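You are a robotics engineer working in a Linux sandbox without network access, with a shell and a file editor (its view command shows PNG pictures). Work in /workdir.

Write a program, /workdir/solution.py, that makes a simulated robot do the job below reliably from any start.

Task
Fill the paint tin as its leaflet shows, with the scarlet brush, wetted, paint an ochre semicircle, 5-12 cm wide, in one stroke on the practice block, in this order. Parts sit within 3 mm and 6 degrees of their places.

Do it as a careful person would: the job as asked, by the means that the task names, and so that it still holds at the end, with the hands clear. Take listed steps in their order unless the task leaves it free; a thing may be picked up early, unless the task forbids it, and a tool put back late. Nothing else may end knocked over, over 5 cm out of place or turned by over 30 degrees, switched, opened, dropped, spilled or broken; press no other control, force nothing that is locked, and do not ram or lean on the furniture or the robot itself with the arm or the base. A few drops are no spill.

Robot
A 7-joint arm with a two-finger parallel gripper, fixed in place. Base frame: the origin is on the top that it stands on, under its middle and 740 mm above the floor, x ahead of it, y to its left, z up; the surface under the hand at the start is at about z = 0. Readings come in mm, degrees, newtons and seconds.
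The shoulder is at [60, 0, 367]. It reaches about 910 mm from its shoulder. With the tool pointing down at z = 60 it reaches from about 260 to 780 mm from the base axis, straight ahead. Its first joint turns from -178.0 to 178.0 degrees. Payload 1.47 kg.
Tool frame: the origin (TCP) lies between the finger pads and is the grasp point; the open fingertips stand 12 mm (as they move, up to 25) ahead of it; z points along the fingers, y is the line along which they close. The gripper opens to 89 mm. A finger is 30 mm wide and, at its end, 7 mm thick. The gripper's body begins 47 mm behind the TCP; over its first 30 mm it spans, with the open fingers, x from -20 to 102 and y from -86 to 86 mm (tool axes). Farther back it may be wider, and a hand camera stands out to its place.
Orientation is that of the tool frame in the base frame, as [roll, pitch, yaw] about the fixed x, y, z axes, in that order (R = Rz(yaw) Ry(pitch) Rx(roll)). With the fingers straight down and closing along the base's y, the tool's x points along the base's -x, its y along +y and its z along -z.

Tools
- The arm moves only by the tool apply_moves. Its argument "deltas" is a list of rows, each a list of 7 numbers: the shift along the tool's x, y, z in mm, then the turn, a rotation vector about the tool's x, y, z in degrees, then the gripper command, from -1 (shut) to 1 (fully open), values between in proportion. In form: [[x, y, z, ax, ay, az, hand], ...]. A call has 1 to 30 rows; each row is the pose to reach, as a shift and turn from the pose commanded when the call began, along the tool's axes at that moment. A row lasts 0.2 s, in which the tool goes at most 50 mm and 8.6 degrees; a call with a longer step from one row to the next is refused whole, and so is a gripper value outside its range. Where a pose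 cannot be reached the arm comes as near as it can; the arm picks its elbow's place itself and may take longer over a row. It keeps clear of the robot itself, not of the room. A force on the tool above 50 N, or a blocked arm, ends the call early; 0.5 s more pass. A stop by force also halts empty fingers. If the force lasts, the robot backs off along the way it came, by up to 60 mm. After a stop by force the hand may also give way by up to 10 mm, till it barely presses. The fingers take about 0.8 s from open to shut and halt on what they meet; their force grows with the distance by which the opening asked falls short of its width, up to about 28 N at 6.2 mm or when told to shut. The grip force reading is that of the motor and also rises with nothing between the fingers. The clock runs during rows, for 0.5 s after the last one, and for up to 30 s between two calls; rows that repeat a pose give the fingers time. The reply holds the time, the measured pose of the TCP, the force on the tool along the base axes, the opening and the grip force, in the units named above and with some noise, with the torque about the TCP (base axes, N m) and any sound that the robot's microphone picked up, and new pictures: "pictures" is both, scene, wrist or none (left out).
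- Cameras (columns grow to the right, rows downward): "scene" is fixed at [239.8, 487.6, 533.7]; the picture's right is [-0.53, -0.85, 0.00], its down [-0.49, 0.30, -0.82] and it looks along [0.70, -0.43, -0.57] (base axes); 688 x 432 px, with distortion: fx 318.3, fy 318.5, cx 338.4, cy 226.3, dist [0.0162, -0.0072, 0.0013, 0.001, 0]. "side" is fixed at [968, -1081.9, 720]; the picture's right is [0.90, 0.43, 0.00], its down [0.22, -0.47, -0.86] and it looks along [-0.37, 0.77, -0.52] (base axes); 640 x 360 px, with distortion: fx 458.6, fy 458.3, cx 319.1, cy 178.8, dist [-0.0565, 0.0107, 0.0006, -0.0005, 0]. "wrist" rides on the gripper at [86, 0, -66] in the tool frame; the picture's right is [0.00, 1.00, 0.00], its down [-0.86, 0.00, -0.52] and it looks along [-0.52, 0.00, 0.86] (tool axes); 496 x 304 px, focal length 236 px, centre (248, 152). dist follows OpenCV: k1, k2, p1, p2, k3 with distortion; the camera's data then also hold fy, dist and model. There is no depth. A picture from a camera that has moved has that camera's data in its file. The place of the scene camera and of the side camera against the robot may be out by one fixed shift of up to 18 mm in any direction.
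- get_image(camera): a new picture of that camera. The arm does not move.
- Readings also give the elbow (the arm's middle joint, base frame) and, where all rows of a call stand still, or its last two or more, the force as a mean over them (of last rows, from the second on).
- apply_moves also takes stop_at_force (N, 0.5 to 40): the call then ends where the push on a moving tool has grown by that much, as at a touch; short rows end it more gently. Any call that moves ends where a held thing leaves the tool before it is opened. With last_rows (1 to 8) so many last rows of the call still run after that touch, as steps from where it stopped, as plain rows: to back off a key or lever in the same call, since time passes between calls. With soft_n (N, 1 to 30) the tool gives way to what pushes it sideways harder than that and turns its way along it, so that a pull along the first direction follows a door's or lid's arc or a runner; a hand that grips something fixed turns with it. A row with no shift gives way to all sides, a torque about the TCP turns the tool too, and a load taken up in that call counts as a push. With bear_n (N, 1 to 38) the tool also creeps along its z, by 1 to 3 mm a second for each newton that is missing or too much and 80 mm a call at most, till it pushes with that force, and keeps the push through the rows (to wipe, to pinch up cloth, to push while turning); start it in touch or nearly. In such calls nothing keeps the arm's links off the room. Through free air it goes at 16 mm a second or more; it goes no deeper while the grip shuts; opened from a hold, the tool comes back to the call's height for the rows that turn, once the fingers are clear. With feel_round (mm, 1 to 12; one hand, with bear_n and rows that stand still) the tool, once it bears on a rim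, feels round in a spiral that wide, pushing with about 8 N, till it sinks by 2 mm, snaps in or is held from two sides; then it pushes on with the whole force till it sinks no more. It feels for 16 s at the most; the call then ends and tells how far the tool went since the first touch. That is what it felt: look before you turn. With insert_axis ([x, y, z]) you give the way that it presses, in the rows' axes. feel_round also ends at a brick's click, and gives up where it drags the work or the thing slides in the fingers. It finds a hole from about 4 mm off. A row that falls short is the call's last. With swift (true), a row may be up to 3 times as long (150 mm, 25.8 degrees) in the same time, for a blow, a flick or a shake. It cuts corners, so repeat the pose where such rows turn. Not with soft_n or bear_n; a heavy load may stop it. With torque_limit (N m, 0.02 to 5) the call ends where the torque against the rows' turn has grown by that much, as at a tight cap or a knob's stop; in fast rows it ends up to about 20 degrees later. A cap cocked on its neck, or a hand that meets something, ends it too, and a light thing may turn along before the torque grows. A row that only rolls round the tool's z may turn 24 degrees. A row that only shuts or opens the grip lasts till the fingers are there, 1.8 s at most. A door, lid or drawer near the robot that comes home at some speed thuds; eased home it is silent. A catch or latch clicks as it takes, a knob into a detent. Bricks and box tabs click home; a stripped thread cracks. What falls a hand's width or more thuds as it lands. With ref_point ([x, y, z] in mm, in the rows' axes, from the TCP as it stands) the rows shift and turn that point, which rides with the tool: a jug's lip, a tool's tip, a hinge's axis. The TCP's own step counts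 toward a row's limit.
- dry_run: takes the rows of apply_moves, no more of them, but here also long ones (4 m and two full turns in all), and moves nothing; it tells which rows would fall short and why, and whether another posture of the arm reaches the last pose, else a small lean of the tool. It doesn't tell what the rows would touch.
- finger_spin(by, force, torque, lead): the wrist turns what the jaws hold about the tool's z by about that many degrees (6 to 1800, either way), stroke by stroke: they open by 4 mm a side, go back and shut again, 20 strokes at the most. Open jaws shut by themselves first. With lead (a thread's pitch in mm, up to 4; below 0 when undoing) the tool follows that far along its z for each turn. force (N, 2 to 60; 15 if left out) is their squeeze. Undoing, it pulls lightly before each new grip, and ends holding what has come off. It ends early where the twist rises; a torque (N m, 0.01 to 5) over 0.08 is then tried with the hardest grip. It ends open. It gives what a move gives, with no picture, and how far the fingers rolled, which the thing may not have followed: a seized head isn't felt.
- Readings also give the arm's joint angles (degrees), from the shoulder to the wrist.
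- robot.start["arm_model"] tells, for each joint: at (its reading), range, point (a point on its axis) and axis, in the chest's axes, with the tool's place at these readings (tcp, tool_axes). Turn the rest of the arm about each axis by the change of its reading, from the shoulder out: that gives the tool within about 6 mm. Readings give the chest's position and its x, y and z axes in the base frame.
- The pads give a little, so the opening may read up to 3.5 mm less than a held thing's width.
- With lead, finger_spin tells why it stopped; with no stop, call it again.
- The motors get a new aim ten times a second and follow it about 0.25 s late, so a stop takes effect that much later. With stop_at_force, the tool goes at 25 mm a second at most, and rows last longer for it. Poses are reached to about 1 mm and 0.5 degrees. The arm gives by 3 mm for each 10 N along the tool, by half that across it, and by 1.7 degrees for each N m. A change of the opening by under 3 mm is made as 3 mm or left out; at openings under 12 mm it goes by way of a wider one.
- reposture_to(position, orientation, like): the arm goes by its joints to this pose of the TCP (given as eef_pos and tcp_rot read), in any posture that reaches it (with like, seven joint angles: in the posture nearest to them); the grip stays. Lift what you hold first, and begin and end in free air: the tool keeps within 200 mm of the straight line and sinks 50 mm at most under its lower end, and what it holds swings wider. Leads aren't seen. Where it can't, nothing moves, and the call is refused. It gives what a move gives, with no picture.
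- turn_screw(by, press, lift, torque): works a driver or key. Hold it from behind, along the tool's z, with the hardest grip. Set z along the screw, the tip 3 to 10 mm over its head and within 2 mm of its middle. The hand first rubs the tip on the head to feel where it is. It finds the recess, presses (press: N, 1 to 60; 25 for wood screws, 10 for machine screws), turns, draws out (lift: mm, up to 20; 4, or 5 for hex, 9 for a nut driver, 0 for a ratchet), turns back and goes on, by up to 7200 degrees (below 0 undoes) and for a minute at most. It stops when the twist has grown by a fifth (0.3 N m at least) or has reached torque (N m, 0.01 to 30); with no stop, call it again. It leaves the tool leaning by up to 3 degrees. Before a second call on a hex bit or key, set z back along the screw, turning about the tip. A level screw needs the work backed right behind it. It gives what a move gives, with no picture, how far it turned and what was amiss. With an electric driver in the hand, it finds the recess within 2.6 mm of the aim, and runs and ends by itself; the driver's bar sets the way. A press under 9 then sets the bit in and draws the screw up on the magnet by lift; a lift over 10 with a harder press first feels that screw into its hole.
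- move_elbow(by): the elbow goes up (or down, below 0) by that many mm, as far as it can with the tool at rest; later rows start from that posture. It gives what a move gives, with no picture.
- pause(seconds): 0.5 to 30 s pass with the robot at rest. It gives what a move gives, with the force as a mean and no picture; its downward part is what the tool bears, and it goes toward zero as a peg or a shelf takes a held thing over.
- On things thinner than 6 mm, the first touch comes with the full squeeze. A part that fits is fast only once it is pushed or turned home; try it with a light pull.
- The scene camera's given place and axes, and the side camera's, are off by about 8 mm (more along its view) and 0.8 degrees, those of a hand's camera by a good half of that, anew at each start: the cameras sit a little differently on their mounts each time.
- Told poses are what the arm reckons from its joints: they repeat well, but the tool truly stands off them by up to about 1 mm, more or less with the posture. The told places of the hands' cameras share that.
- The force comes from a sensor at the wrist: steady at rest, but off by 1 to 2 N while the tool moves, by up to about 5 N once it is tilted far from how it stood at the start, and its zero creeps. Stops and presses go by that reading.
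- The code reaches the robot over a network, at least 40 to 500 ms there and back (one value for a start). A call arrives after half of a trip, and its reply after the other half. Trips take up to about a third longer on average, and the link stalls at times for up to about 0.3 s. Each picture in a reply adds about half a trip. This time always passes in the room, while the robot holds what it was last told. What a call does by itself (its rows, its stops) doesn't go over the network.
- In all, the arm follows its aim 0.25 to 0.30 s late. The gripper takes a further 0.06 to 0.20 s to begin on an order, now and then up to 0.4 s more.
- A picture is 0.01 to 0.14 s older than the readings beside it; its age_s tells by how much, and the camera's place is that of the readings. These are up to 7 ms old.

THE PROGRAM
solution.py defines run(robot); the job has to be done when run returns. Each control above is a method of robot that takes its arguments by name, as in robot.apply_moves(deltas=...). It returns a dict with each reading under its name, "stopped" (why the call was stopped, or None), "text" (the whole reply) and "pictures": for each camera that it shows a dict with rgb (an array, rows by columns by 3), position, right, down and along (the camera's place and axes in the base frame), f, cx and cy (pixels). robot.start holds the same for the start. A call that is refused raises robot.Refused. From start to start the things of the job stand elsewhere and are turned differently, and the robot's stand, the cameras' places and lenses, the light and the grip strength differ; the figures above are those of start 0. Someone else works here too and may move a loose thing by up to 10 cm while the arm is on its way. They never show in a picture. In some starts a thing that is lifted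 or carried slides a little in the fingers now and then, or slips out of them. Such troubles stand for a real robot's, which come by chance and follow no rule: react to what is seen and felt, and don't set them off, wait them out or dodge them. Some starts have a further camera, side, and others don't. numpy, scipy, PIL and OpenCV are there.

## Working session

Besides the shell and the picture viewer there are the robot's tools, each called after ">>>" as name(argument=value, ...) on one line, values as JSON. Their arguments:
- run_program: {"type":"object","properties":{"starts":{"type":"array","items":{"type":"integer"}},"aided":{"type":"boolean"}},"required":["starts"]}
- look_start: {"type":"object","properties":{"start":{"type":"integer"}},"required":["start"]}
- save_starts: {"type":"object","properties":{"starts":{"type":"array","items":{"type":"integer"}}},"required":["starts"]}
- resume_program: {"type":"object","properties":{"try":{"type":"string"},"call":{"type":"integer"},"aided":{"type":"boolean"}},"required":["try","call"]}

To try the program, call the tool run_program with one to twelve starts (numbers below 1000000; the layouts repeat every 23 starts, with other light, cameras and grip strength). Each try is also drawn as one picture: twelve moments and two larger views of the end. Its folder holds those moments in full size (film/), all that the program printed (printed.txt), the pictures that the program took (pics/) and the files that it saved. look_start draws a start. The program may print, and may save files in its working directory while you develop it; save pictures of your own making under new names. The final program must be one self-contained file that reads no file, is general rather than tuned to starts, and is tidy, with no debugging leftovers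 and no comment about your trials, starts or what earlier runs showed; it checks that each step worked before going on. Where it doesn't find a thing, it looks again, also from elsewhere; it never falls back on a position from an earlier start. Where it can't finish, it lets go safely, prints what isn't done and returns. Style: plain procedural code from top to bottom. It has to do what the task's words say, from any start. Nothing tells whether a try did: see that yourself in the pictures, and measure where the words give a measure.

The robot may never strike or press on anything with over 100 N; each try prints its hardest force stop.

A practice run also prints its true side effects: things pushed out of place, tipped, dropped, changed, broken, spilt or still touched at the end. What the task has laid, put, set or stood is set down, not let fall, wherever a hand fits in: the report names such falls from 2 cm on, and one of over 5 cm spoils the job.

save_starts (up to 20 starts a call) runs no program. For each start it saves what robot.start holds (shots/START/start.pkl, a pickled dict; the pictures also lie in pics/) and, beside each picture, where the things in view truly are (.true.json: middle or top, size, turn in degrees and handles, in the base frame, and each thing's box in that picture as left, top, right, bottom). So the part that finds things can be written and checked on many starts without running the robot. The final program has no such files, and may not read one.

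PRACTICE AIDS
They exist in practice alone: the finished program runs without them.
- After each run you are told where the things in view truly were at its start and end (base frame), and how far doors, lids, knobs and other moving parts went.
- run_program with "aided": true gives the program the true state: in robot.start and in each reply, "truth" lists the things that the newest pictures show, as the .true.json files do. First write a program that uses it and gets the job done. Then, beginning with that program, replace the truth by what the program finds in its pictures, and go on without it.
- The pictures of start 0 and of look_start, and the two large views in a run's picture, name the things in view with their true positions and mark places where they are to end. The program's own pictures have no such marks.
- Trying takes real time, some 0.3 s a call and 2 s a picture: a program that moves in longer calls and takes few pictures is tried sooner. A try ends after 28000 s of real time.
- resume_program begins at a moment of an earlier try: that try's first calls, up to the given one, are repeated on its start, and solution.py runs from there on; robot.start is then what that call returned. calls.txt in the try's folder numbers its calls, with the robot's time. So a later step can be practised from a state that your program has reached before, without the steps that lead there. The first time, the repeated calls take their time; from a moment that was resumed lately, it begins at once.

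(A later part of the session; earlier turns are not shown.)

```bash
cd /workdir && cat dev/p/h_paint.py
```

```text
# ---------------------------------------------------------------- painting
#
# A hold on the brush is (side, tilt, ahead): side 0 has the camera towards the handle's end and 180
# towards the tip, tilt is the tool's tilt at which the brush lies level, and the brush crosses the
# fingers that far ahead of the TCP. The brush pivots between the pads under a push of a few newtons,
# and does so smoothly when it lies deep in them. So its tip is kept on a surface by rolling the hand
# steadily about the pivot, by the "feed".

def brush_tool(hold, tip, yaw, slope, feed=0.0):
    """The tool's pose with the brush's tip at a point and its handle rising at a slope towards yaw."""
    side, tilt, ahead = hold
    sign = -1 if side else 1
    R = hand_down(yaw + side, tilt + (slope + feed) * sign)
    return tip + about_z(yaw) @ about_y(-slope) @ [BRUSH_REACH, 0, 0] + R @ [PIVOT_ASIDE * sign, 0, -ahead], R


def pivoted(hold, feed):
    side, tilt, ahead = hold
    return side, tilt + feed * (-1 if side else 1), ahead


def brush_balls(hold):
    along = np.arange(0, 201, 12.5)
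    return np.c_[to_local(brush_tool(hold, np.zeros(3), 0, 0), np.outer(along, [1, 0, 0])), np.minimum(along / 3, 5)]


def keep_brush(hold):
    S["hold"], S["load"] = hold, brush_balls(hold)


def lying_brush_tool(hold, pose, level):
    return brush_tool(hold, to_base(pose, [-100, 0, level]), heading(pose[1][:, 0]), 0)


def steepening_feed(hold):
    """The feed that brings the brush as near the fingers' direction as it can be pressed; the camera limits this."""
    side, tilt, _ = hold
    return tilt - 45 if side else -tilt - 24


def steepening_path(hold, yaw, slope):
    """Each path is a list of (tip, slope, feed). This one presses the handle's end on a free place."""
    tip = S["free place"] + 2.5 * UP - about_z(yaw) @ about_y(-slope) @ [200, 0, 0]
    return [(tip, slope, feed) for feed in np.linspace(0, steepening_feed(hold) - 1.5, 16)]


def dipping_path(hold, yaw, slope):
    return [(S["cup"][0] - about_z(yaw) @ [11, 0, 0] + UP * 30, slope, 0)]


def rubbing_path(hold, yaw, slope):
    return [(to_base(well_pose(OCHRE), [0, 5 * np.sin(k * np.pi / 4), PAN[2]]), slope, feed)
            for k, feed in enumerate(np.linspace(2, RUB_FEED + 1, 73))]


def chatter(path, yaw):
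    """How apt the tip is to hop, as it does where a steep brush is pushed along."""
    return max(-(b[0] - a[0]) @ about_z(yaw)[:, 0] / (np.linalg.norm(b[0] - a[0]) + 0.1) * np.tan(np.radians(a[1]))
               for a, b in zip(path, path[1:] + path[-1:]))


def stroke_path(hold, yaw, slope):
    """The semicircle, a little away from the arm if that is near, gone round in the smoothest way."""
    centre, R = S["block"]
    R = R @ about_z(180 * (R[:, 0] @ S["tin"][1][:, 0] < 0))
    outward = ((centre - S["shoulder"]) * [1, 1, 0]) @ R
    shift = np.clip(unit(outward) * np.clip(380 - np.linalg.norm(outward), 0, 36), -22, 22)
    angles = np.linspace(0, np.pi, 10)
    figure = np.r_[np.c_[-np.cos(angles), np.sin(angles), 0 * angles], grid_points((0.33, -0.33, -1), (0,), (0,))]
    paths = []
    for mirror, order in itertools.product((1, -1), (1, -1)):
        tips = shift + FIGURE_RADIUS * (figure[::order] * [mirror, 1, 1] - [0, 0.5, 0])
        run = np.r_[0, np.cumsum(np.linalg.norm(np.diff(tips, axis=0), axis=1))]
        tips = to_base((centre + UP * PAPER_TOP, R), tips)
        landing = [(tips[0], slope, feed) for feed in (-6, -3, 0)]
        paths.append(landing + [(tip, slope + (LAST_SLOPE - slope) * part, 3 + (STROKE_FEED - 3) * part)
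                                for tip, part in zip(tips, run / run[-1])])
    return min(paths, key=lambda path: chatter(path, yaw))


# For each stage: its path, the slopes that suit it, and the height from which the brush comes down.
STAGES = {"steepen": (steepening_path, (-25, -21), HOVER), "dip": (dipping_path, (50, 45, 55), CUP_TOP + 20),
          "rub": (rubbing_path, (40, 35), HOVER), "stroke": (stroke_path, (27, 31, 35, 39), HOVER)}


def plan_stage(name, hold):
    """The direction and slope of the brush in which the arm best does a stage, or None."""
    path_for, slopes, top = STAGES[name]
    load, plans = brush_balls(hold), []
    for slope, yaw in itertools.product(slopes, range(0, 360, 20)):
        path = path_for(hold, yaw, slope)
        poses = [brush_tool(hold, tip, yaw, *rest) for tip, *rest in path]
        checked = poses[::len(poses) // 8 + 1] + poses[-1:]
        raised = load[to_base(poses[0], load[:, :3])[:, 2] > top + 20]
        room = min(hand_room(*pose, 10, ("clutter",), raised) for pose in checked)
        reach = plan_reach(*poses[0], 10, (), load, top) if room > 3 else None
        end = reach and follow_poses(reach["hover"], checked, 10, ("clutter",), room=1)
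        if within_limits(end, 8) and within_limits(reach["hover"], 8):
            cost = awkwardness(reach["hover"]) + awkwardness(end) + 3 * abs(slopes[0] - slope) + 2 * max(0, 20 - room)
            cost += 80 * chatter(path, yaw) * (name == "stroke")
            plans.append({**reach, "yaw": yaw, "slope": slope, "poses": poses, "cost": cost})
    return min(plans, key=lambda plan: plan["cost"] + 0.5 * effort(plan["hover"]), default=None)


def brush_grips(level):
    """The ways to take the brush, each as deep in the fingers as the floor under it allows."""
    floor, plans = max(levels_near(S["brush"][0], 20)), []
    for side, tilt in itertools.product((180, 0), (0, 10, 19, 22, 26, 31)):
        tilt *= -1 if side else 1
        p, R = lying_brush_tool((side, tilt, tip_ahead(10)), S["brush"], level)
        depth = min(12, (p[2] - lowest(R, 10) - floor - 1.5) / -R[2, 2])
        hold = side, tilt, tip_ahead(10) - depth
        reach = plan_reach(*lying_brush_tool(hold, S["brush"], level), 30, ("brush",), brush_balls(hold))
        if depth > 1 and reach is not None:
            plans.append({**reach, "hold": hold, "cost": 2 * awkwardness(reach["hover"]) + 3 * (12 - depth)})
    return plans


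def painting_grips():
    """The grips in which all stages can be done once the brush is steepened in the fingers."""
    plans = []
    for plan in brush_grips(BRUSH_LEVEL):
        stages = [plan_stage(name, pivoted(plan["hold"], steepening_feed(plan["hold"]) + feed))
                  for name, feed in (("dip", 0), ("rub", 0), ("stroke", RUB_FEED))]
        if all(stages):
            cost = plan["cost"] + sum(stage["cost"] for stage in stages) + 100 * (plan["hold"][0] == 0)
            plans.append({**plan, "cost": cost})
    return plans


def brush_level():
    """The height of the brush's middle: on its rests, or on whatever it lies on."""
    x, y, _ = to_local(S["brush home"], S["brush"][0])
    if abs(x) < 30 and abs(y) < 5 and S["brush"][1][:, 0] @ S["brush home"][1][:, 0] > 0.99:
        return BRUSH_LEVEL
    return max(levels_near(S["brush"][0], 5)) + 5


def take_brush(plans):
    if not plans:
        raise Trouble("no way to hold the brush")
    plan = min(plans, key=lambda option: option["cost"])
    score, pose = refine_thing("brush", [hover_over(plan)], S["brush"], brush_level())
    if score < 0.35 or abs(to_local(S["brush"], pose[0])[1]) > 4:
        raise Trouble("the brush is no longer as it was")
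    drop_box("brush")
    take(plan, 9.7)
    S["held"] = "brush"
    keep_brush(plan["hold"])


def go_to_stage(name):
    plan = plan_stage(name, S["hold"])
    carry_to(plan)
    return plan


def steepen_brush():
    """Pivot the brush in the fingers, so that its tip points more nearly the way that they do."""
    for S["free place"] in free_places(60)[:24:2]:
        if plan_stage("steepen", S["hold"]) is not None:
            break
    poses = go_to_stage("steepen")["poses"]
    if move_to(*poses[0], 8, stop_at_force=8) or run_rows(poses, stop_at_force=15):
        raise Trouble("the brush did not pivot")
    keep_brush(pivoted(S["hold"], steepening_feed(S["hold"])))
    withdraw()


def wet_brush():
    plan = go_to_stage("dip")
    p, R = plan["tool"]
    move_to(p + plan["lift"], R)
    if move_to(p, R, 5, stop_at_force=4):
        raise Trouble("the brush met something in the cup")
    command("pause", seconds=1.5)
    check_hold()
    withdraw(10)


def lift_brush(feed, level):
    keep_brush(pivoted(S["hold"], feed))
    move_by(UP * (HOVER - level + 3), 8)
    S["way out"] = None


def take_up_paint():
    """Feel for the ochre paint with the tip, and rub on it."""
    find_tin_again()
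    plan = go_to_stage("rub")
    yaw, slope = plan["yaw"], plan["slope"]
    path = rubbing_path(S["hold"], yaw, slope)
    high = touch_down(*brush_tool(S["hold"], path[0][0], yaw, slope), 2, 9)
    if abs(high) > 8:
        raise Trouble("the tip did not meet the paint where it should")
    keep_brush(pivoted(S["hold"], -np.degrees(high / BRUSH_REACH / np.cos(np.radians(slope)))))
    for first in range(0, len(path), 25):
        run_rows([brush_tool(S["hold"], tip, yaw, *rest) for tip, *rest in path[first:first + 25]], stop_at_force=15)
    lift_brush(RUB_FEED, WELL_FLOOR + 2 * PAN[2])


def make_stroke():
    """The whole figure in one slow call, from above the paper to above it again."""
    find_again("block", 230)
    poses = go_to_stage("stroke")["poses"]
    stopped = run_rows(poses + [(poses[-1][0] + 8 * UP, poses[-1][1])], stop_at_force=20)
    lift_brush(STROKE_FEED - 1, PAPER_TOP)
    if stopped:
        raise Trouble("the stroke was cut short")


def return_brush():
    """Lay the brush on its rests. Where the hand cannot tilt enough, the rests press it level."""
    side, level_at, ahead = S["hold"]
    for tilt in level_at + np.array(sorted(range(-45, 46, 3), key=abs)):
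        reach = plan_reach(*lying_brush_tool((side, tilt, ahead), S["brush home"], BRUSH_LEVEL), 26, (), S["load"])
        if reach is not None and hand_room(*reach["tool"], 10, ("clutter",)) > 1:
            carry_to(reach)
            touch_down(*reach["tool"], 4 if tilt == level_at else 11, 1.5)
            let_go(26)
            return set_thing("brush", S["brush home"])
    raise Trouble("the brush's rests cannot be reached")


def put_brush_away():
    """See that the brush lies on its rests, and put it there if it does not."""
    find_again("brush", 200)
    if brush_level() == BRUSH_LEVEL:
        return True
    take_brush(brush_grips(brush_level()))
    return_brush()
    return False


def semicircle_shows():
    """Whether a closed line of paint, of the width asked for, shows on the block."""
    set_opening(89)
    rgb, visible = seen_at(find_again("block", 230), level_grid(S["block"], 4 - BLOCK, BLOCK - 4, PAPER_TOP, 1))
    line = visible & (warmth(rgb) > np.percentile(warmth(rgb)[visible], 30) + 0.06)
    enclosed = binary_fill_holes(line | ~visible) & ~line & visible
    return enclosed.sum() > 400 and 50 < np.count_nonzero(line.sum(axis=0) > 3) < 120


def paint():
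    """One try at the semicircle: True once it shows on the block."""
    if semicircle_shows():
        return True
    find_again("cup", 190)
    if not put_brush_away():
        return False
    take_brush(painting_grips())
    steepen_brush()
    wet_brush()
    take_up_paint()
    make_stroke()
    return_brush()
    return semicircle_shows()
```

```bash
cd /workdir && cat dev/p/a_head.py dev/p/b_arm.py dev/p/y_main.py
```

```text
"""Fill the paint tin as its leaflet shows, then paint an ochre semicircle on the practice block.

Lengths are in mm and angles in degrees. A pose is a pair (position, rotation matrix) in the base
frame. The tin's own frame has x along the rows of wells and y towards the open lid.
"""
import itertools

import cv2
import numpy as np
from scipy.ndimage import binary_fill_holes, distance_transform_edt, gaussian_filter1d
from scipy.optimize import least_squares, linear_sum_assignment
from scipy.spatial.transform import Rotation

# The leaflet's order: the row by the hinge from left to right, then the front row, then the tube.
NAMES = ["lemon yellow", "yellow ochre", "orange", "cadmium red", "rose", "violet",
         "cobalt blue", "turquoise", "sap green", "burnt umber", "lamp black", "chinese white"]
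COLOURS = np.array([[235, 215, 30], [190, 140, 45], [238, 110, 20], [210, 35, 30], [225, 90, 160],
                    [95, 45, 150], [35, 70, 185], [25, 150, 155], [60, 135, 35], [100, 58, 35],
                    [35, 35, 38], [235, 235, 228]], float)
HUES = np.array([60, 38, 20, 0, -45, -105, -129, -175, 108])
OCHRE, UMBER, BLACK, WHITE = 1, 9, 10, 11
EDGE_CONTRAST = 1.2
MAT_GREY = (105, 113, 110)

# Sizes of the things. Heights count from the table top.
MAT_TOP, TRAY_TOP, WELL_FLOOR, CHART_TOP, PAPER_TOP, CUP_TOP = 12.0, 21.0, 16.0, 14.0, 20.0, 62.0
TRAY = np.array([79.15, 60.05])
WELLS = np.array([[-59.5 + 23.8 * i, y] for y in (36.0, -10.0) for i in range(6)])
SWATCHES = np.array([[-59.7 + 23.9 * i, y, CHART_TOP] for y in (160.2, 105.0) for i in range(6)])
GROOVE = np.array([0.0, -46.5])
PAN, PAINT, LETTERING, STRIPE = np.array([9.5, 15.0, 5.5]), (8.2, 13.7), 2.0, -2.2
BLOCK = np.array([85.0, 62.5])
CUP_RADIUS, TUBE_LEVEL, BRUSH_LEVEL = 33.0, 24.0, 27.0
TUBE_RADIUS, BAND, GROOVE_LEVEL = 4.5, 45.0, 20.5
RESTS = {"tube": ((-35.5, 35.5), (4.5, 10, 12.5)), "brush": ((-31, 49), (6, 15, 14))}

# The brush pivots about a point that far from its tip, and that far from the middle of the pads.
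BRUSH_REACH, PIVOT_ASIDE = 83.0, 15.0
RUB_FEED, STROKE_FEED, LAST_SLOPE, FIGURE_RADIUS = 6.0, 64.0, 19.0, 35.0
BENCH_LOW, BENCH_HIGH, LEAFLET_LEAN = (-450, -310), (450, 290), 25.0

# The hand: its camera, and how far the fingertips stand ahead of the TCP at each opening.
CAMERA_AT = np.array([86.0, 0.0, -66.0])
CAMERA_AXES = Rotation.from_matrix([[0, -0.8557, -0.5175], [1, 0, 0], [0, -0.5175, 0.8557]]).as_matrix()
TIP_GAPS, TIP_AHEAD = [0, 9, 19, 30, 40, 50, 70, 89], [24.5, 25.2, 25.3, 25.0, 24.1, 22.9, 19.0, 12.0]
UP = np.array([0.0, 0.0, 1.0])

# Things are carried with their lowest point at HOVER, over everything but the cup.
CLUTTER_TOP, HOVER = 35.0, 46.0

S = {}


class Trouble(Exception):
    """A step did not work out; the caller may look again and retry."""


# ---------------------------------------------------------------- geometry

def turn(axis, degrees):
    return cv2.Rodrigues(np.asarray(axis, float) * np.radians(degrees))[0]


def about_x(degrees):
    return turn([1, 0, 0], degrees)


def about_y(degrees):
    return turn([0, 1, 0], degrees)


def about_z(degrees):
    return turn([0, 0, 1], degrees)


def rotation_vector(R):
    return Rotation.from_matrix(R).as_rotvec(degrees=True)


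def unit(v):
    return np.asarray(v, float) / np.linalg.norm(v)


def wrap(degrees, period=360):
    return (degrees + period / 2) % period - period / 2


def heading(v):
    return float(np.degrees(np.arctan2(v[1], v[0])))


def hand_down(yaw, tilt=0.0):
    """Fingers down with the camera on the side that yaw points to; a positive tilt lifts the camera."""
    return about_z(yaw) @ np.diag([1.0, -1.0, -1.0]) @ about_y(tilt)


def flat_pose(x, y, yaw, z=0.0):
    return np.array([x, y, z], float), about_z(yaw)


def to_base(pose, points):
    return np.asarray(points, float) @ pose[1].T + pose[0]


def to_local(pose, points):
    return (np.asarray(points, float) - pose[0]) @ pose[1]


def grid_points(*axes):
    return np.array(list(itertools.product(*axes)), float)


def tip_ahead(gap):
    return float(np.interp(gap, TIP_GAPS, TIP_AHEAD))


# ---------------------------------------------------------------- arm model

def learn_arm(start):
    model, chest = start["arm_model"], np.array(start["chest position"])
    S["arm"] = {"at": np.array(model["at"]), "range": np.array(model["range"]),
                "point": np.array(model["point"]) + chest,
                "axis": np.array([unit(a) for a in model["axis"]]),
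                "tcp": np.array(model["tcp"]) + chest,
                "tool": Rotation.from_matrix(np.array(model["tool_axes"]).T).as_matrix()}
    S["shoulder"] = S["arm"]["point"][1]


def forward(q):
    """The tool's position and rotation, and each joint's point and axis."""
    arm, R, t = S["arm"], np.eye(3), np.zeros(3)
    points, axes = np.empty((7, 3)), np.empty((7, 3))
    for i in range(7):
        points[i], axes[i] = R @ arm["point"][i] + t, R @ arm["axis"][i]
        R = R @ turn(arm["axis"][i], q[i] - arm["at"][i])
        t = points[i] - R @ arm["point"][i]
    return R @ arm["tcp"] + t, R @ arm["tool"], points, axes


def solve_near(p, R, seed, tidy=False):
    """Joint angles for a pose, from a seed; tidy also brings the elbow over the arm's plane."""
    q, weight = np.array(seed, float), np.array([0, 0, 1, 0, 0.25, 0, 0])
    for step in range(45):
        here, axes_now, points, axes = forward(q)
        error = np.r_[p - here, 200 * cv2.Rodrigues(R @ axes_now.T)[0].ravel()]
        miss = np.linalg.norm(error)
        if miss < 0.2 and (not tidy or step > 10):
            return q
        if step > 20 and miss > 15:
            return None
        J = np.r_[np.cross(axes, here - points).T, 200 * axes.T]
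        change = np.degrees(J.T @ np.linalg.solve(J @ J.T + 16 * np.eye(6), error))
        if tidy and step < 14:
            null = np.linalg.svd(J)[2][-1]
            change -= null * np.clip(0.7 * (null @ (weight * q)) / (null @ (weight * null) + 0.02), -10, 10)
        q += change * min(1.0, 25 / max(np.abs(change).max(), 1e-9))
    return None


def within_limits(q, margin=4.0):
    low, high = S["arm"]["range"].T
    return q is not None and np.all(q > low + margin) and np.all(q < high - margin) and q[3] > 28


def postures(p, R):
    """The elbow-up postures that reach a pose, the plainest first."""
    wrist = p - 247 * R[:, 2] - S["shoulder"]
    if np.linalg.norm(wrist) > 715:
        return []
    found, steep = [], R[2, 2] < -0.9
    for fifth, sixth in ((0, 30 * steep), (90, 60), (-90, 60)):
        if steep and any(abs(q[2]) < 15 for q in found):
            break
        q = np.array([heading(wrist), 25, 0, 120, fifth, sixth, 0.0])
        M = forward(q)[1].T @ R
        q[6] = np.degrees(np.arctan2(M[1, 0] - M[0, 1], M[0, 0] + M[1, 1]))
        q = solve_near(p, R, q, tidy=True)
        if q is not None:
            q[::2] = wrap(q[::2])
            if within_limits(q) and abs(q[2]) < 60 and all(np.abs(q - k).max() > 15 for k in found):
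                found.append(q)
    return sorted(found, key=awkwardness)


def awkwardness(q):
    return (0.3 * abs(q[2]) + 0.15 * abs(q[4]) + max(0, 55 - q[3]) + 2 * max(0, q[3] - 170)
            + 0.5 * max(0, abs(q[2]) - 25) + max(0, abs(q[6]) - 150) + max(0, abs(q[4]) - 150) + max(0, -q[5] - 75))


# ---------------------------------------------------------------- obstacles

def add_box(name, pose, half, margin=1.0):
    S["boxes"][name] = (np.array(pose[0], float), np.array(pose[1], float), np.array(half, float), margin)
    S["packed"] = {}


def drop_box(name):
    S["boxes"].pop(name, None)
    S["packed"] = {}


def box_between(name, frame, low, high, margin=1.0):
    low, high = np.array(low, float), np.array(high, float)
    add_box(name, (to_base(frame, (low + high) / 2), frame[1]), (high - low) / 2, margin)


def room_around(balls, ignore=()):
    """The least free distance between balls (x, y, z, radius) and the known obstacles."""
    key = tuple(ignore)
    if key not in S["packed"]:
        kept = [box for name, box in S["boxes"].items() if name not in ignore]
        S["packed"][key] = [np.array(column) for column in zip(*kept)]
    centre, axes, half, margin = S["packed"][key]
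    over = np.abs((balls[None, :, :3] - centre[:, None]) @ axes) - half[:, None]
    distance = np.linalg.norm(np.maximum(over, 0), axis=2) + np.minimum(over.max(axis=2), 0)
    return float((distance - balls[:, 3] - margin[:, None]).min())


def hand_balls(gap):
    """Balls in the tool frame that cover the hand at an opening."""
    key = round(gap)
    if key not in S["hands"]:
        tip, half = tip_ahead(key), key / 2
        side = [[x, half + y, tip - z, 0] for x in (-15, -7.5, 0, 7.5, 15)
                for y, z in ((0, 0), (7, 0), (0, 7), (7, 7), (0, 16), (13, 16), (13, 30), (0, 30))]
        side += [[x, half + 8, tip - 48, 12] for x in (-8, 8)]
        side += [[0, half * 0.85 + 26, tip - 60, 13], [0, half * 0.72 + 43, tip - 78, 14]]
        side += [[x, y, -49, 3] for x in (-23, 23) for y in (0, 25, 49)]
        side += [[0, 26, -74, 29], [0, 22, -106, 35], [0, 16, -136, 40]]
        middle = [[91, 0, -83, 24], [60, 0, -108, 14], [-42, 0, -102, 30],
                  [0, 0, -172, 52], [0, 0, -215, 46], [0, 0, -255, 48]]
        S["hands"][key] = np.r_[side, np.array(side) * [1, -1, 1, 1], middle]
    return S["hands"][key]


def hand_room(p, R, gap, ignore=(), load=None):
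    balls = hand_balls(gap) if load is None else np.r_[hand_balls(gap), load]
    return room_around(np.c_[balls[:, :3] @ R.T + p, balls[:, 3]], ignore)


def arm_room(points):
    along = np.linspace(0, 1, 5)[:, None]
    return room_around(np.c_[points[5] + along * (points[3] - points[5]), [68, 78, 72, 72, 80]], ("column",))


def posture_room(q, gap, ignore=(), load=None):
    p, R, points, _ = forward(q)
    return min(hand_room(p, R, gap, ignore, load), arm_room(points))


def posture_for(p, R, gap, ignore=(), load=None, room=0.0):
    """A posture for the pose in which hand and arm are free, or None."""
    if hand_room(p, R, gap, ignore, load) >= room:
        for q in postures(p, R):
            if arm_room(forward(q)[2]) >= 0:
                return q
    return None


def follow_poses(q, poses, gap, ignore=(), load=None, room=0.0):
    """The posture after passing through the poses from q, or None if one is blocked or out of reach."""
    for p, R in poses:
        q = solve_near(p, R, q)
        if not within_limits(q, 2) or posture_room(q, gap, ignore, load) < room:
            return None
    return q


def stand_obstacles():
    base = flat_pose(0, 0, 0)
    box_between("table", base, [-2000, -2000, -100], [2000, 2000, 0])
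    box_between("stand", base, [-141, -132, 67], [141, 219, 101], 4)
    box_between("foot", base, [-100, -100, 0], [100, 110, 70], 4)
    box_between("column", base, [-15, -75, 100], [135, 75, 470], 8)
    box_between("post", base, [-135, 140, 100], [-65, 210, 900], 8)


# ---------------------------------------------------------------- moving

def command(name, **arguments):
    try:
        reply = getattr(S["robot"], name)(**arguments)
    except S["robot"].Refused as refusal:
        raise Trouble(f"{name} was refused: {refusal}")
    S["now"] = reply
    return reply


def tool_pose():
    now = S["now"]
    return np.array(now["eef_pos"], float), Rotation.from_euler("xyz", now["tcp_rot"], degrees=True).as_matrix()


def joints():
    return np.array(S["now"]["joint angles"], float)


def opening():
    return float(S["now"]["finger_gap"])


def run_rows(poses, **options):
    """One call through the poses; tells whether something stopped it."""
    here, axes = tool_pose()
    rows = [[float(v) for v in (*(axes.T @ (p - here)), *rotation_vector(axes.T @ R), S["grip"])]
            for p, R in poses]
    return bool(command("apply_moves", deltas=rows, **options)["stopped"])


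def move_to(p, R=None, step=30.0, **options):
    """Move straight to a pose; tells whether something stopped the move."""
    while True:
        here, axes = tool_pose()
        spin = rotation_vector(axes.T @ (axes if R is None else R))
        count = int(max(1, np.ceil(np.linalg.norm(p - here) / step), np.ceil(np.linalg.norm(spin) / 7)))
        parts = [i / count for i in range(1, min(count, 29) + 1)]
        poses = [(here + (p - here) * t, axes @ turn(spin, t)) for t in parts + parts[-1:]]
        stopped = run_rows(poses, **options)
        if stopped or count <= 29:
            return stopped


def move_by(shift, step=30.0, **options):
    return move_to(tool_pose()[0] + shift, None, step, **options)


def set_opening(gap):
    S["grip"] = float(np.clip(gap / 44.5 - 1, -1, 1))
    run_rows([tool_pose()] * 2)


def way_is_free(route, gap, load):
    """Whether the straight joint moves through the postures keep off all obstacles."""
    first, last = (posture_room(q, gap, (), load) for q in (route[0], route[-1]))
    start, end = forward(route[0])[0], forward(route[-1])[0]
    for a, b in zip(route, route[1:]):
        count = int(np.ceil(np.abs((b - a) * [3, 3, 2, 2, 1, 1, 0.5]).max() / 4)) + 1
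        for t in np.arange(1, count + 1) / count:
            q = a + t * (b - a)
            p = forward(q)[0]
            need = min(7, first - 1 + 0.1 * np.linalg.norm(p - start), last - 1 + 0.1 * np.linalg.norm(p - end))
            if posture_room(q, gap, (), load) < need:
                return False
    return True


def plan_way(begin, goal, gap, load):
    """Postures from begin to goal, over the lowest of several arches that is free."""
    start, end = forward(begin)[0], forward(goal)[0]
    count = int(np.ceil(np.abs((goal - begin) * [1 / 30, 1 / 25, 1 / 45, 1 / 40, 1 / 60, 1 / 45, 1 / 400]).max()))
    for lift, pull in ((0, 0), (20, 0), (45, 0), (45, 70), (90, 0), (90, 90), (160, 60), (160, 170), (240, 220)):
        parts = [i / count for i in range(1, count)]
        route = [begin]
        for t in ([0] + parts + [1] if lift else parts):
            q = begin + t * (goal - begin)
            p, R = forward(q)[:2]
            outward = (p - S["shoulder"]) * [1, 1, 0]
            p = p - unit(outward) * np.clip(np.linalg.norm(outward) - 330, 0, pull)
            p[2] = start[2] + t * (end[2] - start[2]) + lift
            route.append(solve_near(p, R, q))
        route.append(goal)
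        if all(within_limits(q, 1) for q in route[1:]) and way_is_free(route, gap, load):
            return route[1:]
    return None


def swing_to(q, gap, load):
    """Go by the joints to a posture, or if that is refused, straight to its pose; tells whether it was stopped."""
    p, R = forward(q)[:2]
    try:
        return bool(command("reposture_to", position=p.tolist(), like=q.tolist(),
                            orientation=Rotation.from_matrix(R).as_euler("xyz", degrees=True).tolist())["stopped"])
    except Trouble:
        here, axes = tool_pose()
        spin = rotation_vector(axes.T @ R)
        way = [(here + (p - here) * t, axes @ turn(spin, t)) for t in np.linspace(0.1, 1, 10)]
        if follow_poses(joints(), way, gap, (), load) is None:
            raise
        return move_to(p, R, 20)


def travel(goal):
    """Go through free air to a posture, with whatever is held."""
    begin, gap, load = joints(), opening(), S["load"]
    route = plan_way(begin, goal, gap, load)
    if route is None:
        middle = np.array([(begin[0] + goal[0]) / 2, 0, 0, 130, 0, 50, (begin[6] + goal[6]) / 2])
        legs = plan_way(begin, middle, gap, load), plan_way(middle, goal, gap, load)
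        if None in legs:
            raise Trouble("no free way")
        route = legs[0] + legs[1]
    for q in route:
        if swing_to(q, gap, load):
            raise Trouble("something stopped the arm on its way")


def effort(q):
    return awkwardness(q) + 0.12 * np.abs((q - joints()) * [1, 1, 1, 1, 1, 1, 0.6]).max()


# ---------------------------------------------------------------- the job

def begin(robot):
    S.clear()
    S.update({"robot": robot, "now": robot.start, "grip": 1.0, "load": None, "held": None, "way out": None,
              "boxes": {}, "packed": {}, "hands": {}, "mount": np.zeros(6), "edges": pan_edges(),
              "seated": set(), "pans": [], "failed grips": [], "numbers": itertools.count(),
              "chance": np.random.default_rng(0)})
    learn_arm(robot.start)
    stand_obstacles()


def get_bearings():
    """Find the tin, settle the camera's mounting on it, and go over the bench round it."""
    set_tin(find_tin())
    room_obstacles()
    set_tin(calibrate(S["tin"]))
    room_obstacles()
    S["survey"] = views = survey(300)
    S["white"] = white_balance(views)
    find_mat(views)
    for name in THINGS:
        frame = S["tin"][0] * [1, 1, 0], S["tin"][1]
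        pose = locate_thing(name, views, frame, 450) or locate_thing(name, survey(240), frame, 450)
        if pose is None:
            raise Trouble(f"the {name} was not found")
        set_thing(name, pose)
    for name in RESTS:
        note_rests(name)
    S["tube level"], S["brush home"] = TUBE_LEVEL, S["brush"]
    keep_above(CLUTTER_TOP)
    examine_spots(loose_spots(views), lambda: len(S["pans"]) == len(NAMES))
    return True


def stand_clear():
    withdraw()
    for height in (150, 80, 40):
        p, R = tool_pose()
        q = follow_poses(joints(), [(p + UP * height * t, R) for t in (0.3, 0.6, 1)], opening(), ("clutter",))
        if q is not None:
            move_by(UP * height)
            return


def run(robot):
    begin(robot)
    steps = [("finding the things", get_bearings, 2)]
    steps += [(f"the {name} pan", fill_well, 16, i) for i, name in enumerate(NAMES)]
    steps += [("the tube", stow_tube, 8), ("the semicircle", paint, 6), ("putting the brush back", put_brush_away, 4)]
    for done, (_, *step) in enumerate(steps):
        if not keep_trying(*step):
            print("Not done: " + ", ".join(name for name, *_ in steps[done:]))
            break
    else:
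        print("The tin is filled and the semicircle is painted.")
    try:
        if S["held"] is not None:
            recover()
        stand_clear()
    except Trouble as trouble:
        print(f"The hand could not be moved clear: {trouble}")
```

```bash
cd /workdir && cat dev/p/g_fill.py
```

```text
# ---------------------------------------------------------------- taking and setting down

def lowest(R, gap, load=None):
    """How far below the TCP the hand and its load reach."""
    balls = hand_balls(gap) if load is None else np.r_[hand_balls(gap), load]
    return -float((balls[:, :3] @ R[2] - balls[:, 3]).min())


def plan_reach(p, R, gap, ignore=(), load=None, top=HOVER):
    """How to come down to a pose with the fingers at an opening, or None where the arm cannot."""
    ignore = (*ignore, "clutter")
    q = posture_for(p, R, gap, ignore)
    if q is not None:
        rise = max(top + lowest(R, gap, load) - p[2], 12)
        for way in (UP - R[2, 1] * R[:, 1], -R[:, 2]):
            lift = way * rise / way[2]
            hover = follow_poses(q, [(p + lift * t, R) for t in (0.1, 0.25, 0.5, 0.75, 1)], gap, ignore)
            if hover is not None and posture_room(hover, gap, (), load) > 2:
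                return {"tool": (p, R), "gap": gap, "lift": lift, "hover": hover, "load": load}
    return None


def hover_over(reach):
    """Go to the top of a reach with empty fingers, and take a picture there."""
    set_opening(reach["gap"])
    travel(reach["hover"])
    return look()


def take(reach, width):
    """Come down on a thing, shut the fingers on it and lift it."""
    p, R = reach["tool"]
    move_to(p + reach["lift"], R)
    S["way out"] = p + reach["lift"]
    if move_to(p, R, 5, stop_at_force=5):
        raise Trouble("the fingers met something on the way down")
    set_opening(0)
    if abs(opening() - width) > 2:
        set_opening(reach["gap"])
        raise Trouble("the fingers did not shut on the thing")
    S["load"], S["width"] = reach["load"], opening()
    withdraw(12)
    check_hold()


def check_hold():
    if opening() < S["width"] - 3:
        raise Trouble("the thing slipped out of the fingers")


def withdraw(step=20):
    if S["way out"] is not None:
        move_to(S["way out"], None, step)
        S["way out"] = None


def touch_down(p, R, force, beyond=4.0):
    """Lower what is held towards a pose until it touches: how far above the pose that was."""
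    move_to(np.array([p[0], p[1], tool_pose()[0][2]]), R)
    move_to(p - beyond * UP, R, 1.5, stop_at_force=force)
    check_hold()
    return tool_pose()[0][2] - p[2]


def let_go(gap):
    set_opening(gap)
    S["load"] = S["held"] = None
    withdraw()


def carry_to(reach):
    if reach is None:
        raise Trouble("the place cannot be reached")
    travel(reach["hover"])
    S["way out"] = reach["tool"][0] + reach["lift"]
    check_hold()


def free_places(clearance):
    """Level places on the mat or in front of it, with room round them and in easy reach, nearest first."""
    here, places = tool_pose()[0], []
    for place in to_base(S["mat"], grid_points(np.arange(-360, 361, 20), np.arange(-280, 141, 20), (0,))):
        above = np.array([[*place[:2], 18, clearance], [*place[:2], 140, 115]])
        if (320 < np.linalg.norm((place - S["shoulder"])[:2]) < 600
                and room_around(above, ("table", "mat", "clutter")) > 0
                and on_mat(place, clearance) == on_mat(place, -clearance)):
            places.append(place + UP * MAT_TOP * on_mat(place))
    return sorted(places, key=lambda place: np.linalg.norm(place - here) + np.linalg.norm(place - S["tin"][0]))


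def set_aside(tilt, clearance=50):
    """Lay what is held on a free place, with the tool at a tilt: the place."""
    load, gap, yaw = S["load"], opening() + 12, heading(tool_pose()[1][:, 1]) + 90
    middle = load[:, :3].mean(axis=0)
    for place in free_places(clearance)[:25]:
        reaches = []
        for R in (hand_down(yaw + more, tilt) for more in range(0, 360, 45)):
            p = place - R @ middle * [1, 1, 0] - UP * (load[:, :3] @ R[2] - load[:, 3]).min()
            reaches.append(plan_reach(p, R, gap, (), load))
        if any(reaches):
            reach = min(filter(None, reaches), key=lambda option: effort(option["hover"]))
            carry_to(reach)
            touch_down(*reach["tool"], 3, 8)
            let_go(gap)
            return place
    raise Trouble("no free place")


def recover():
    """After a step that failed: back off, and set down or let go of what is in the fingers."""
    try:
        command("pause", seconds=0.5)
        lost = S["load"] is not None and opening() < S["width"] - 3
        was_held, place = S["held"], tool_pose()[0]
        if lost:
            S["load"] = S["held"] = None
        withdraw()
        if S["held"] == "pan":
            examine(set_aside(S["laying tilt"]))
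        elif S["held"] == "tube":
            lay_tube_aside()
        elif S["held"] == "brush":
            return_brush()
        else:
            set_opening(50)
            if lost and was_held == "pan":
                find_tin_again()
                look_round(place)
    except Trouble as trouble:
        print(f"While backing off: {trouble}")


def keep_trying(step, tries, *arguments):
    """Repeat a step until it reports that it is done."""
    for _ in range(tries):
        try:
            if S["held"] is None and step(*arguments):
                return True
            if S["held"] is not None:
                recover()
        except Trouble as trouble:
            print(f"Trying again: {trouble}")
            recover()
    return False


# ---------------------------------------------------------------- filling the tin

def pan_width(side):
    return 2 * PAN[int(side % 180 == 0)]


def grip_on_pan(pose, grip):
    """The tool's pose on a pan.

    A grip is (side, tilt, skew, aside, depth). Side 0 or 180 takes the pan by its ends and 90 or 270
    by its long sides. With a skew the pads meet these faces at an angle, and set the pan straight as
    they shut. Aside and depth place the fingertips from the pan's middle, along the tool's x and z.
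    """
    side, tilt, skew, aside, depth = grip
    R = pose[1] @ hand_down(side, tilt) @ about_x(skew)
    return pose[0] + R @ [aside, 0, depth - tip_ahead(pan_width(side))], R


def plan_grip(pan, grip):
    tool, width = grip_on_pan(pan["pose"], grip), pan_width(grip[0])
    if any(np.linalg.norm(p - tool[0]) < 7 and R[:, 2] @ tool[1][:, 2] > 0.97 and abs(R[:, 1] @ tool[1][:, 1]) > 0.9
           for p, R in S["failed grips"]):
        return None
    corners = to_local(tool, to_base(pan["pose"], grid_points((-1, 1), (-1, 1), (-1, 1)) * PAN))
    for spare in (14, 7):
        reach = plan_reach(*tool, width + spare, (pan["box"],), np.c_[corners, np.zeros(8)])
        if reach is not None:
            return {**reach, "grip": grip, "cost": 0.1 * effort(reach["hover"]) + 3 * (spare < 10)}
    return None


def seating_grip(i, side):
    """The grip by the top of the ends in which a pan goes into its well, clear of its neighbours."""
    shift = 3 * ((i % 6 > 0 and i - 1 in S["seated"]) - (i % 6 < 5 and i + 1 in S["seated"]))
    return side, 0, 0, shift * (1 if side == 0 else -1), 5 - PAN[2]


def seating_tool(i, side):
    centre, R = well_pose(i)
    return grip_on_pan((centre - UP * S["tin"][0][2], R), seating_grip(i, side))


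def plan_seating(i, side, load=None):
    return plan_reach(*seating_tool(i, side), 36, (), load)


def direct_plan(i, pan):
    """A grip in which a flat pan can go straight to its well, or None."""
    if pan["colour"] == i and tilt_of(pan["pose"]) < 1:
        for side in ((180, 0) if i % 6 < 3 else (0, 180)):
            plans = [plan_grip(pan, (taken_from, *seating_grip(i, side)[1:])) for taken_from in (0, 180)]
            if any(plans) and plan_seating(i, side):
                return {**min(filter(None, plans), key=lambda plan: plan["cost"]), "laying tilt": 0, "side": side}
    return None


def deepest_grip(pan, *grip):
    """How deep the fingers can go round a pan before they meet something."""
    width, ignore = pan_width(grip[0]), (pan["box"], "clutter")
    for depth in np.arange(6, -10, -0.75):
        p, R = grip_on_pan(pan["pose"], (*grip, depth))
        if all(hand_room(p, R, gap, ignore) > 0.3 for gap in (width + 7, width)):
            return depth
    return -20


def ways_to_lay(side, tilt, upside_down):
    """The tool's tilts for laying down a pan held in a grip, each with a cost.

    A pan that is let go at a roll of up to 40 degrees falls flat. One that cannot be turned so far
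    at once is put on its long side, to be taken again.
    """
    rolls = {} if upside_down else {0: 0, 15: 1.2, 30: 2.4, 40: 5}
    if side % 180 == 0:
        rolls.update({80: 31, 90: 30, 100: 31})
    ways = [(wrap(tilt - sign * roll), cost) for roll, cost in rolls.items() for sign in (1, -1)]
    return [(laying, cost + 0.02 * abs(laying)) for laying, cost in ways if -45 <= laying <= 50]


def turning_grips(pan, side, tilt, skew):
    """The grips at one attitude that hold enough of a pan: (cost, grip, tilt for laying it down), best first."""
    down = -(pan["pose"][1] @ hand_down(side, tilt) @ about_x(skew))[2, 2]
    ways = ways_to_lay(side, tilt, tilt_of(pan["pose"]) > 135)
    if down < 0.4 or not ways:
        return []
    across, lost = pan_width(side + 90) / 2, pan_width(side) / 2 * np.sin(np.radians(abs(skew)))
    face = grid_points(np.arange(0.5 - across, across), (0,), np.arange(-5, 6)) @ hand_down(0, tilt)
    grips = []
    for aside in range(-16, 17, 4):
        free = deepest_grip(pan, side, tilt, skew, aside)
        for laying, cost in ways:
            up = hand_down(0, laying)[2]
            depth = min(free, (aside * up[0] - 15 * abs(up[0]) - (face @ up).min() - 1) / -up[2])
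            area = np.sum(within(face[:, 0], face[:, 2], (aside, depth - lost - 8), (15, 8)))
            if area >= 15:
                grips.append((cost + 500 / area + 6 * (1 - down), (side, tilt, skew, aside, depth), laying))
    return sorted(grips)


def turning_plan(pan):
    """A grip in which a pan that cannot go straight to its well can be laid down better, or None."""
    plans = []
    for skews in ((0,), (12, -12), (24, -24)):
        for side, tilt, skew in itertools.product(range(0, 360, 90), range(-180, 180, 10), skews):
            for cost, grip, laying in turning_grips(pan, side, tilt, skew)[:9:3]:
                plan = plan_grip(pan, grip)
                if plan is not None:
                    plans.append({**plan, "cost": plan["cost"] + cost + 0.5 * abs(skew), "laying tilt": laying})
                    break
        if any(plan["cost"] < 30 + 25 * (tilt_of(pan["pose"]) > 135) for plan in plans):
            break
    return min(plans, key=lambda plan: plan["cost"], default=None)


def take_pan(pan, plan):
    """Look at a pan once more and take it; False if it lies so differently that a new plan is due."""
    check_pan(pan, hover_over(plan))
    p, R = grip_on_pan(pan["pose"], plan["grip"])
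    if np.linalg.norm(p - plan["tool"][0]) > 3.5 or np.linalg.norm(rotation_vector(R.T @ plan["tool"][1])) > 6:
        return False
    forget_pan(pan)
    S["laying tilt"] = plan["laying tilt"]
    try:
        take({**plan, "tool": (p, R)}, pan_width(plan["grip"][0]))
    except Trouble:
        S["load"] = None
        S["failed grips"].append((p, R))
        set_opening(plan["gap"])
        withdraw()
        look_round(pan["pose"][0])
        raise
    S["held"] = "pan"
    return True


def lower_into_tin(pose_for, plan_for, play):
    """Carry what is held over its place in the tin and lower it until it is down at the right height."""
    for _ in range(2):
        carry_to(plan_for())
        if check_tin(look()):
            break
    else:
        raise Trouble("the tin could not be measured")
    p, R = pose_for()
    for offset in ((0, 0, 0), (2, 0, 0), (-2, 0, 0), (0, 2, 0), (0, -2, 0)):
        if touch_down(p + R @ offset * [1, 1, 0], R, 3.5) < play:
            return
        move_by(4 * UP)
    raise Trouble("it did not go into its place")


def sits_in_well(i, view):
    centre, R = well_pose(i)
    pose = flat_pan([view], centre, 3.2, [centre[2] - PAN[2]])[1]
    return colour_of([view], (centre, R)) == i and (i == WHITE or np.linalg.norm(pose[0] - centre) < 2.2)


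def note_seated(i):
    S["seated"].add(i)
    set_tin(S["tin"])
    return True


def fill_well(i):
    """One step towards having a pan in its well: True once it is there."""
    if pan_for(i) is None:
        search_for_pans(lambda: pan_for(i) is not None)
    pan = pan_for(i)
    if pan["colour"] == i and tilt_of(pan["pose"]) < 1 and np.linalg.norm(pan["pose"][0] - well_pose(i)[0]) < 2.5:
        forget_pan(pan)
        return note_seated(i)
    plan = direct_plan(i, pan) or turning_plan(pan)
    if plan is None:
        S["failed grips"].clear()
        forget_pan(pan)
        examine(pan["pose"][0])
        raise Trouble("no way to grip the pan")
    if not take_pan(pan, plan):
        return False
    S["failed grips"].clear()
    if "side" not in plan:
        examine(set_aside(plan["laying tilt"]))
        return False
    lower_into_tin(lambda: seating_tool(i, plan["side"]), lambda: plan_seating(i, plan["side"], S["load"]), 3)
    let_go(36)
    view = look()
    if check_tin(view) and sits_in_well(i, view):
        return note_seated(i)
    examine(well_pose(i)[0])
    raise Trouble("the pan did not show as seated")


def measure_tube(view, guess, level):
    """The tube's pose and the height of its middle, from the dark bands at its ends; None if they don't show."""
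    bands = []
    for side in (-1, 1):
        patch = level_grid(guess, (side * BAND - 12, -9), (side * BAND + 12, 9), level + TUBE_RADIUS, 0.25)[:, ::side]
        rgb, visible = seen_at(view, patch)
        shade = cv2.blur(rgb.mean(axis=2), (7, 25))
        inner, band, outer = shade[:, :-24], shade[:, 12:-12], shade[:, 24:]
        dip = np.minimum((inner + outer) / 2 - band, 3 * (outer - band)) * visible[:, 12:-12]
        if dip.max() < 18:
            return None
        innermost = np.argmax(dip.max(axis=0) > max(18, 0.5 * dip.max()) - 0.1)
        dip[:, innermost + 16:] = 0
        weight = np.maximum(dip - 0.75 * dip.max(), 0)[..., None]
        bands.append((patch[:, 12:-12] * weight).sum(axis=(0, 1)) / weight.sum())
    eye, run = view["pose"][0], bands[1] - bands[0]
    middle = eye + (np.mean(bands, axis=0) - eye) * 2 * BAND / np.linalg.norm(run)
    return flat_pose(*middle[:2], heading(run)), middle[2] - TUBE_RADIUS


def note_tube(pose, level):
    set_thing("tube", pose)
    S["tube level"] = level


def grip_on_tube(pose, level, side, roll=0):
    floor = TRAY_TOP if on_tin(pose[0]) else max(levels_near(pose[0], 12))
    R = pose[1] @ about_x(roll) @ hand_down(side)
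    return pose[0] * [1, 1, 0] + UP * max(level - 2, floor + 1.2) - R[:, 2] * tip_ahead(9), R


def plan_tube_grip(pose, level):
    for roll, gap in itertools.product((0, 20, -20), (30, 18)):
        plans = []
        for side in (0, 180):
            tool = grip_on_tube(pose, level, side, roll)
            axis = to_local(tool, to_base(pose, grid_points(np.linspace(-46, 46, 7), (0,), (level,))))
            reach = plan_reach(*tool, gap, ("tube",), np.c_[axis, [TUBE_RADIUS] * 7])
            plans += [] if reach is None else [{**reach, "side": side, "roll": roll}]
        if plans:
            return min(plans, key=lambda plan: effort(plan["hover"]))
    raise Trouble("no way to grip the tube")


def groove_pose():
    return to_base(S["tin"], [*GROOVE, 0]) * [1, 1, 0], S["tin"][1]


def lay_tube_aside():
    place = set_aside(0, 70)
    note_tube(flat_pose(*place[:2], heading(tool_pose()[1][:, 0])), place[2] + TUBE_RADIUS)


def stow_tube():
    """One try at laying the tube in the groove: True once it lies there."""
    plan = plan_tube_grip(S["tube"], S["tube level"])
    seen = measure_tube(hover_over(plan), S["tube"], S["tube level"])
    if seen is None:
        view = find_again("tube", 170)
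        note_tube(*(measure_tube(view, S["tube"], TUBE_LEVEL - 4) or (S["tube"], TUBE_LEVEL - 4)))
        return False
    note_tube(*seen)
    p, R = grip_on_tube(*seen, plan["side"], plan["roll"])
    if np.linalg.norm(p - plan["tool"][0]) > 4:
        return False
    drop_box("tube")
    take({**plan, "tool": (p, R)}, 2 * TUBE_RADIUS)
    S["held"] = "tube"

    def over_groove():
        return grip_on_tube(groove_pose(), GROOVE_LEVEL, side)

    side = 180 * (tool_pose()[1][:, 0] @ S["tin"][1][:, 0] < 0)
    if plan_reach(*over_groove(), 15, (), S["load"]) is None:
        side = 180 - side
    lower_into_tin(over_groove, lambda: plan_reach(*over_groove(), 15, (), S["load"]), 0.8)
    let_go(15)
    note_tube(groove_pose(), GROOVE_LEVEL)
    set_opening(40)
    return tube_in_groove(look())


def tube_in_groove(view):
    check_tin(view)
    seen = measure_tube(view, groove_pose(), GROOVE_LEVEL)
    if seen is None:
        raise Trouble("the tube does not show in the groove")
    note_tube(*seen)
    return np.all(np.abs(to_local(groove_pose(), seen[0][0])[:2]) < (3, 2.2)) and seen[1] < GROOVE_LEVEL + 3
```

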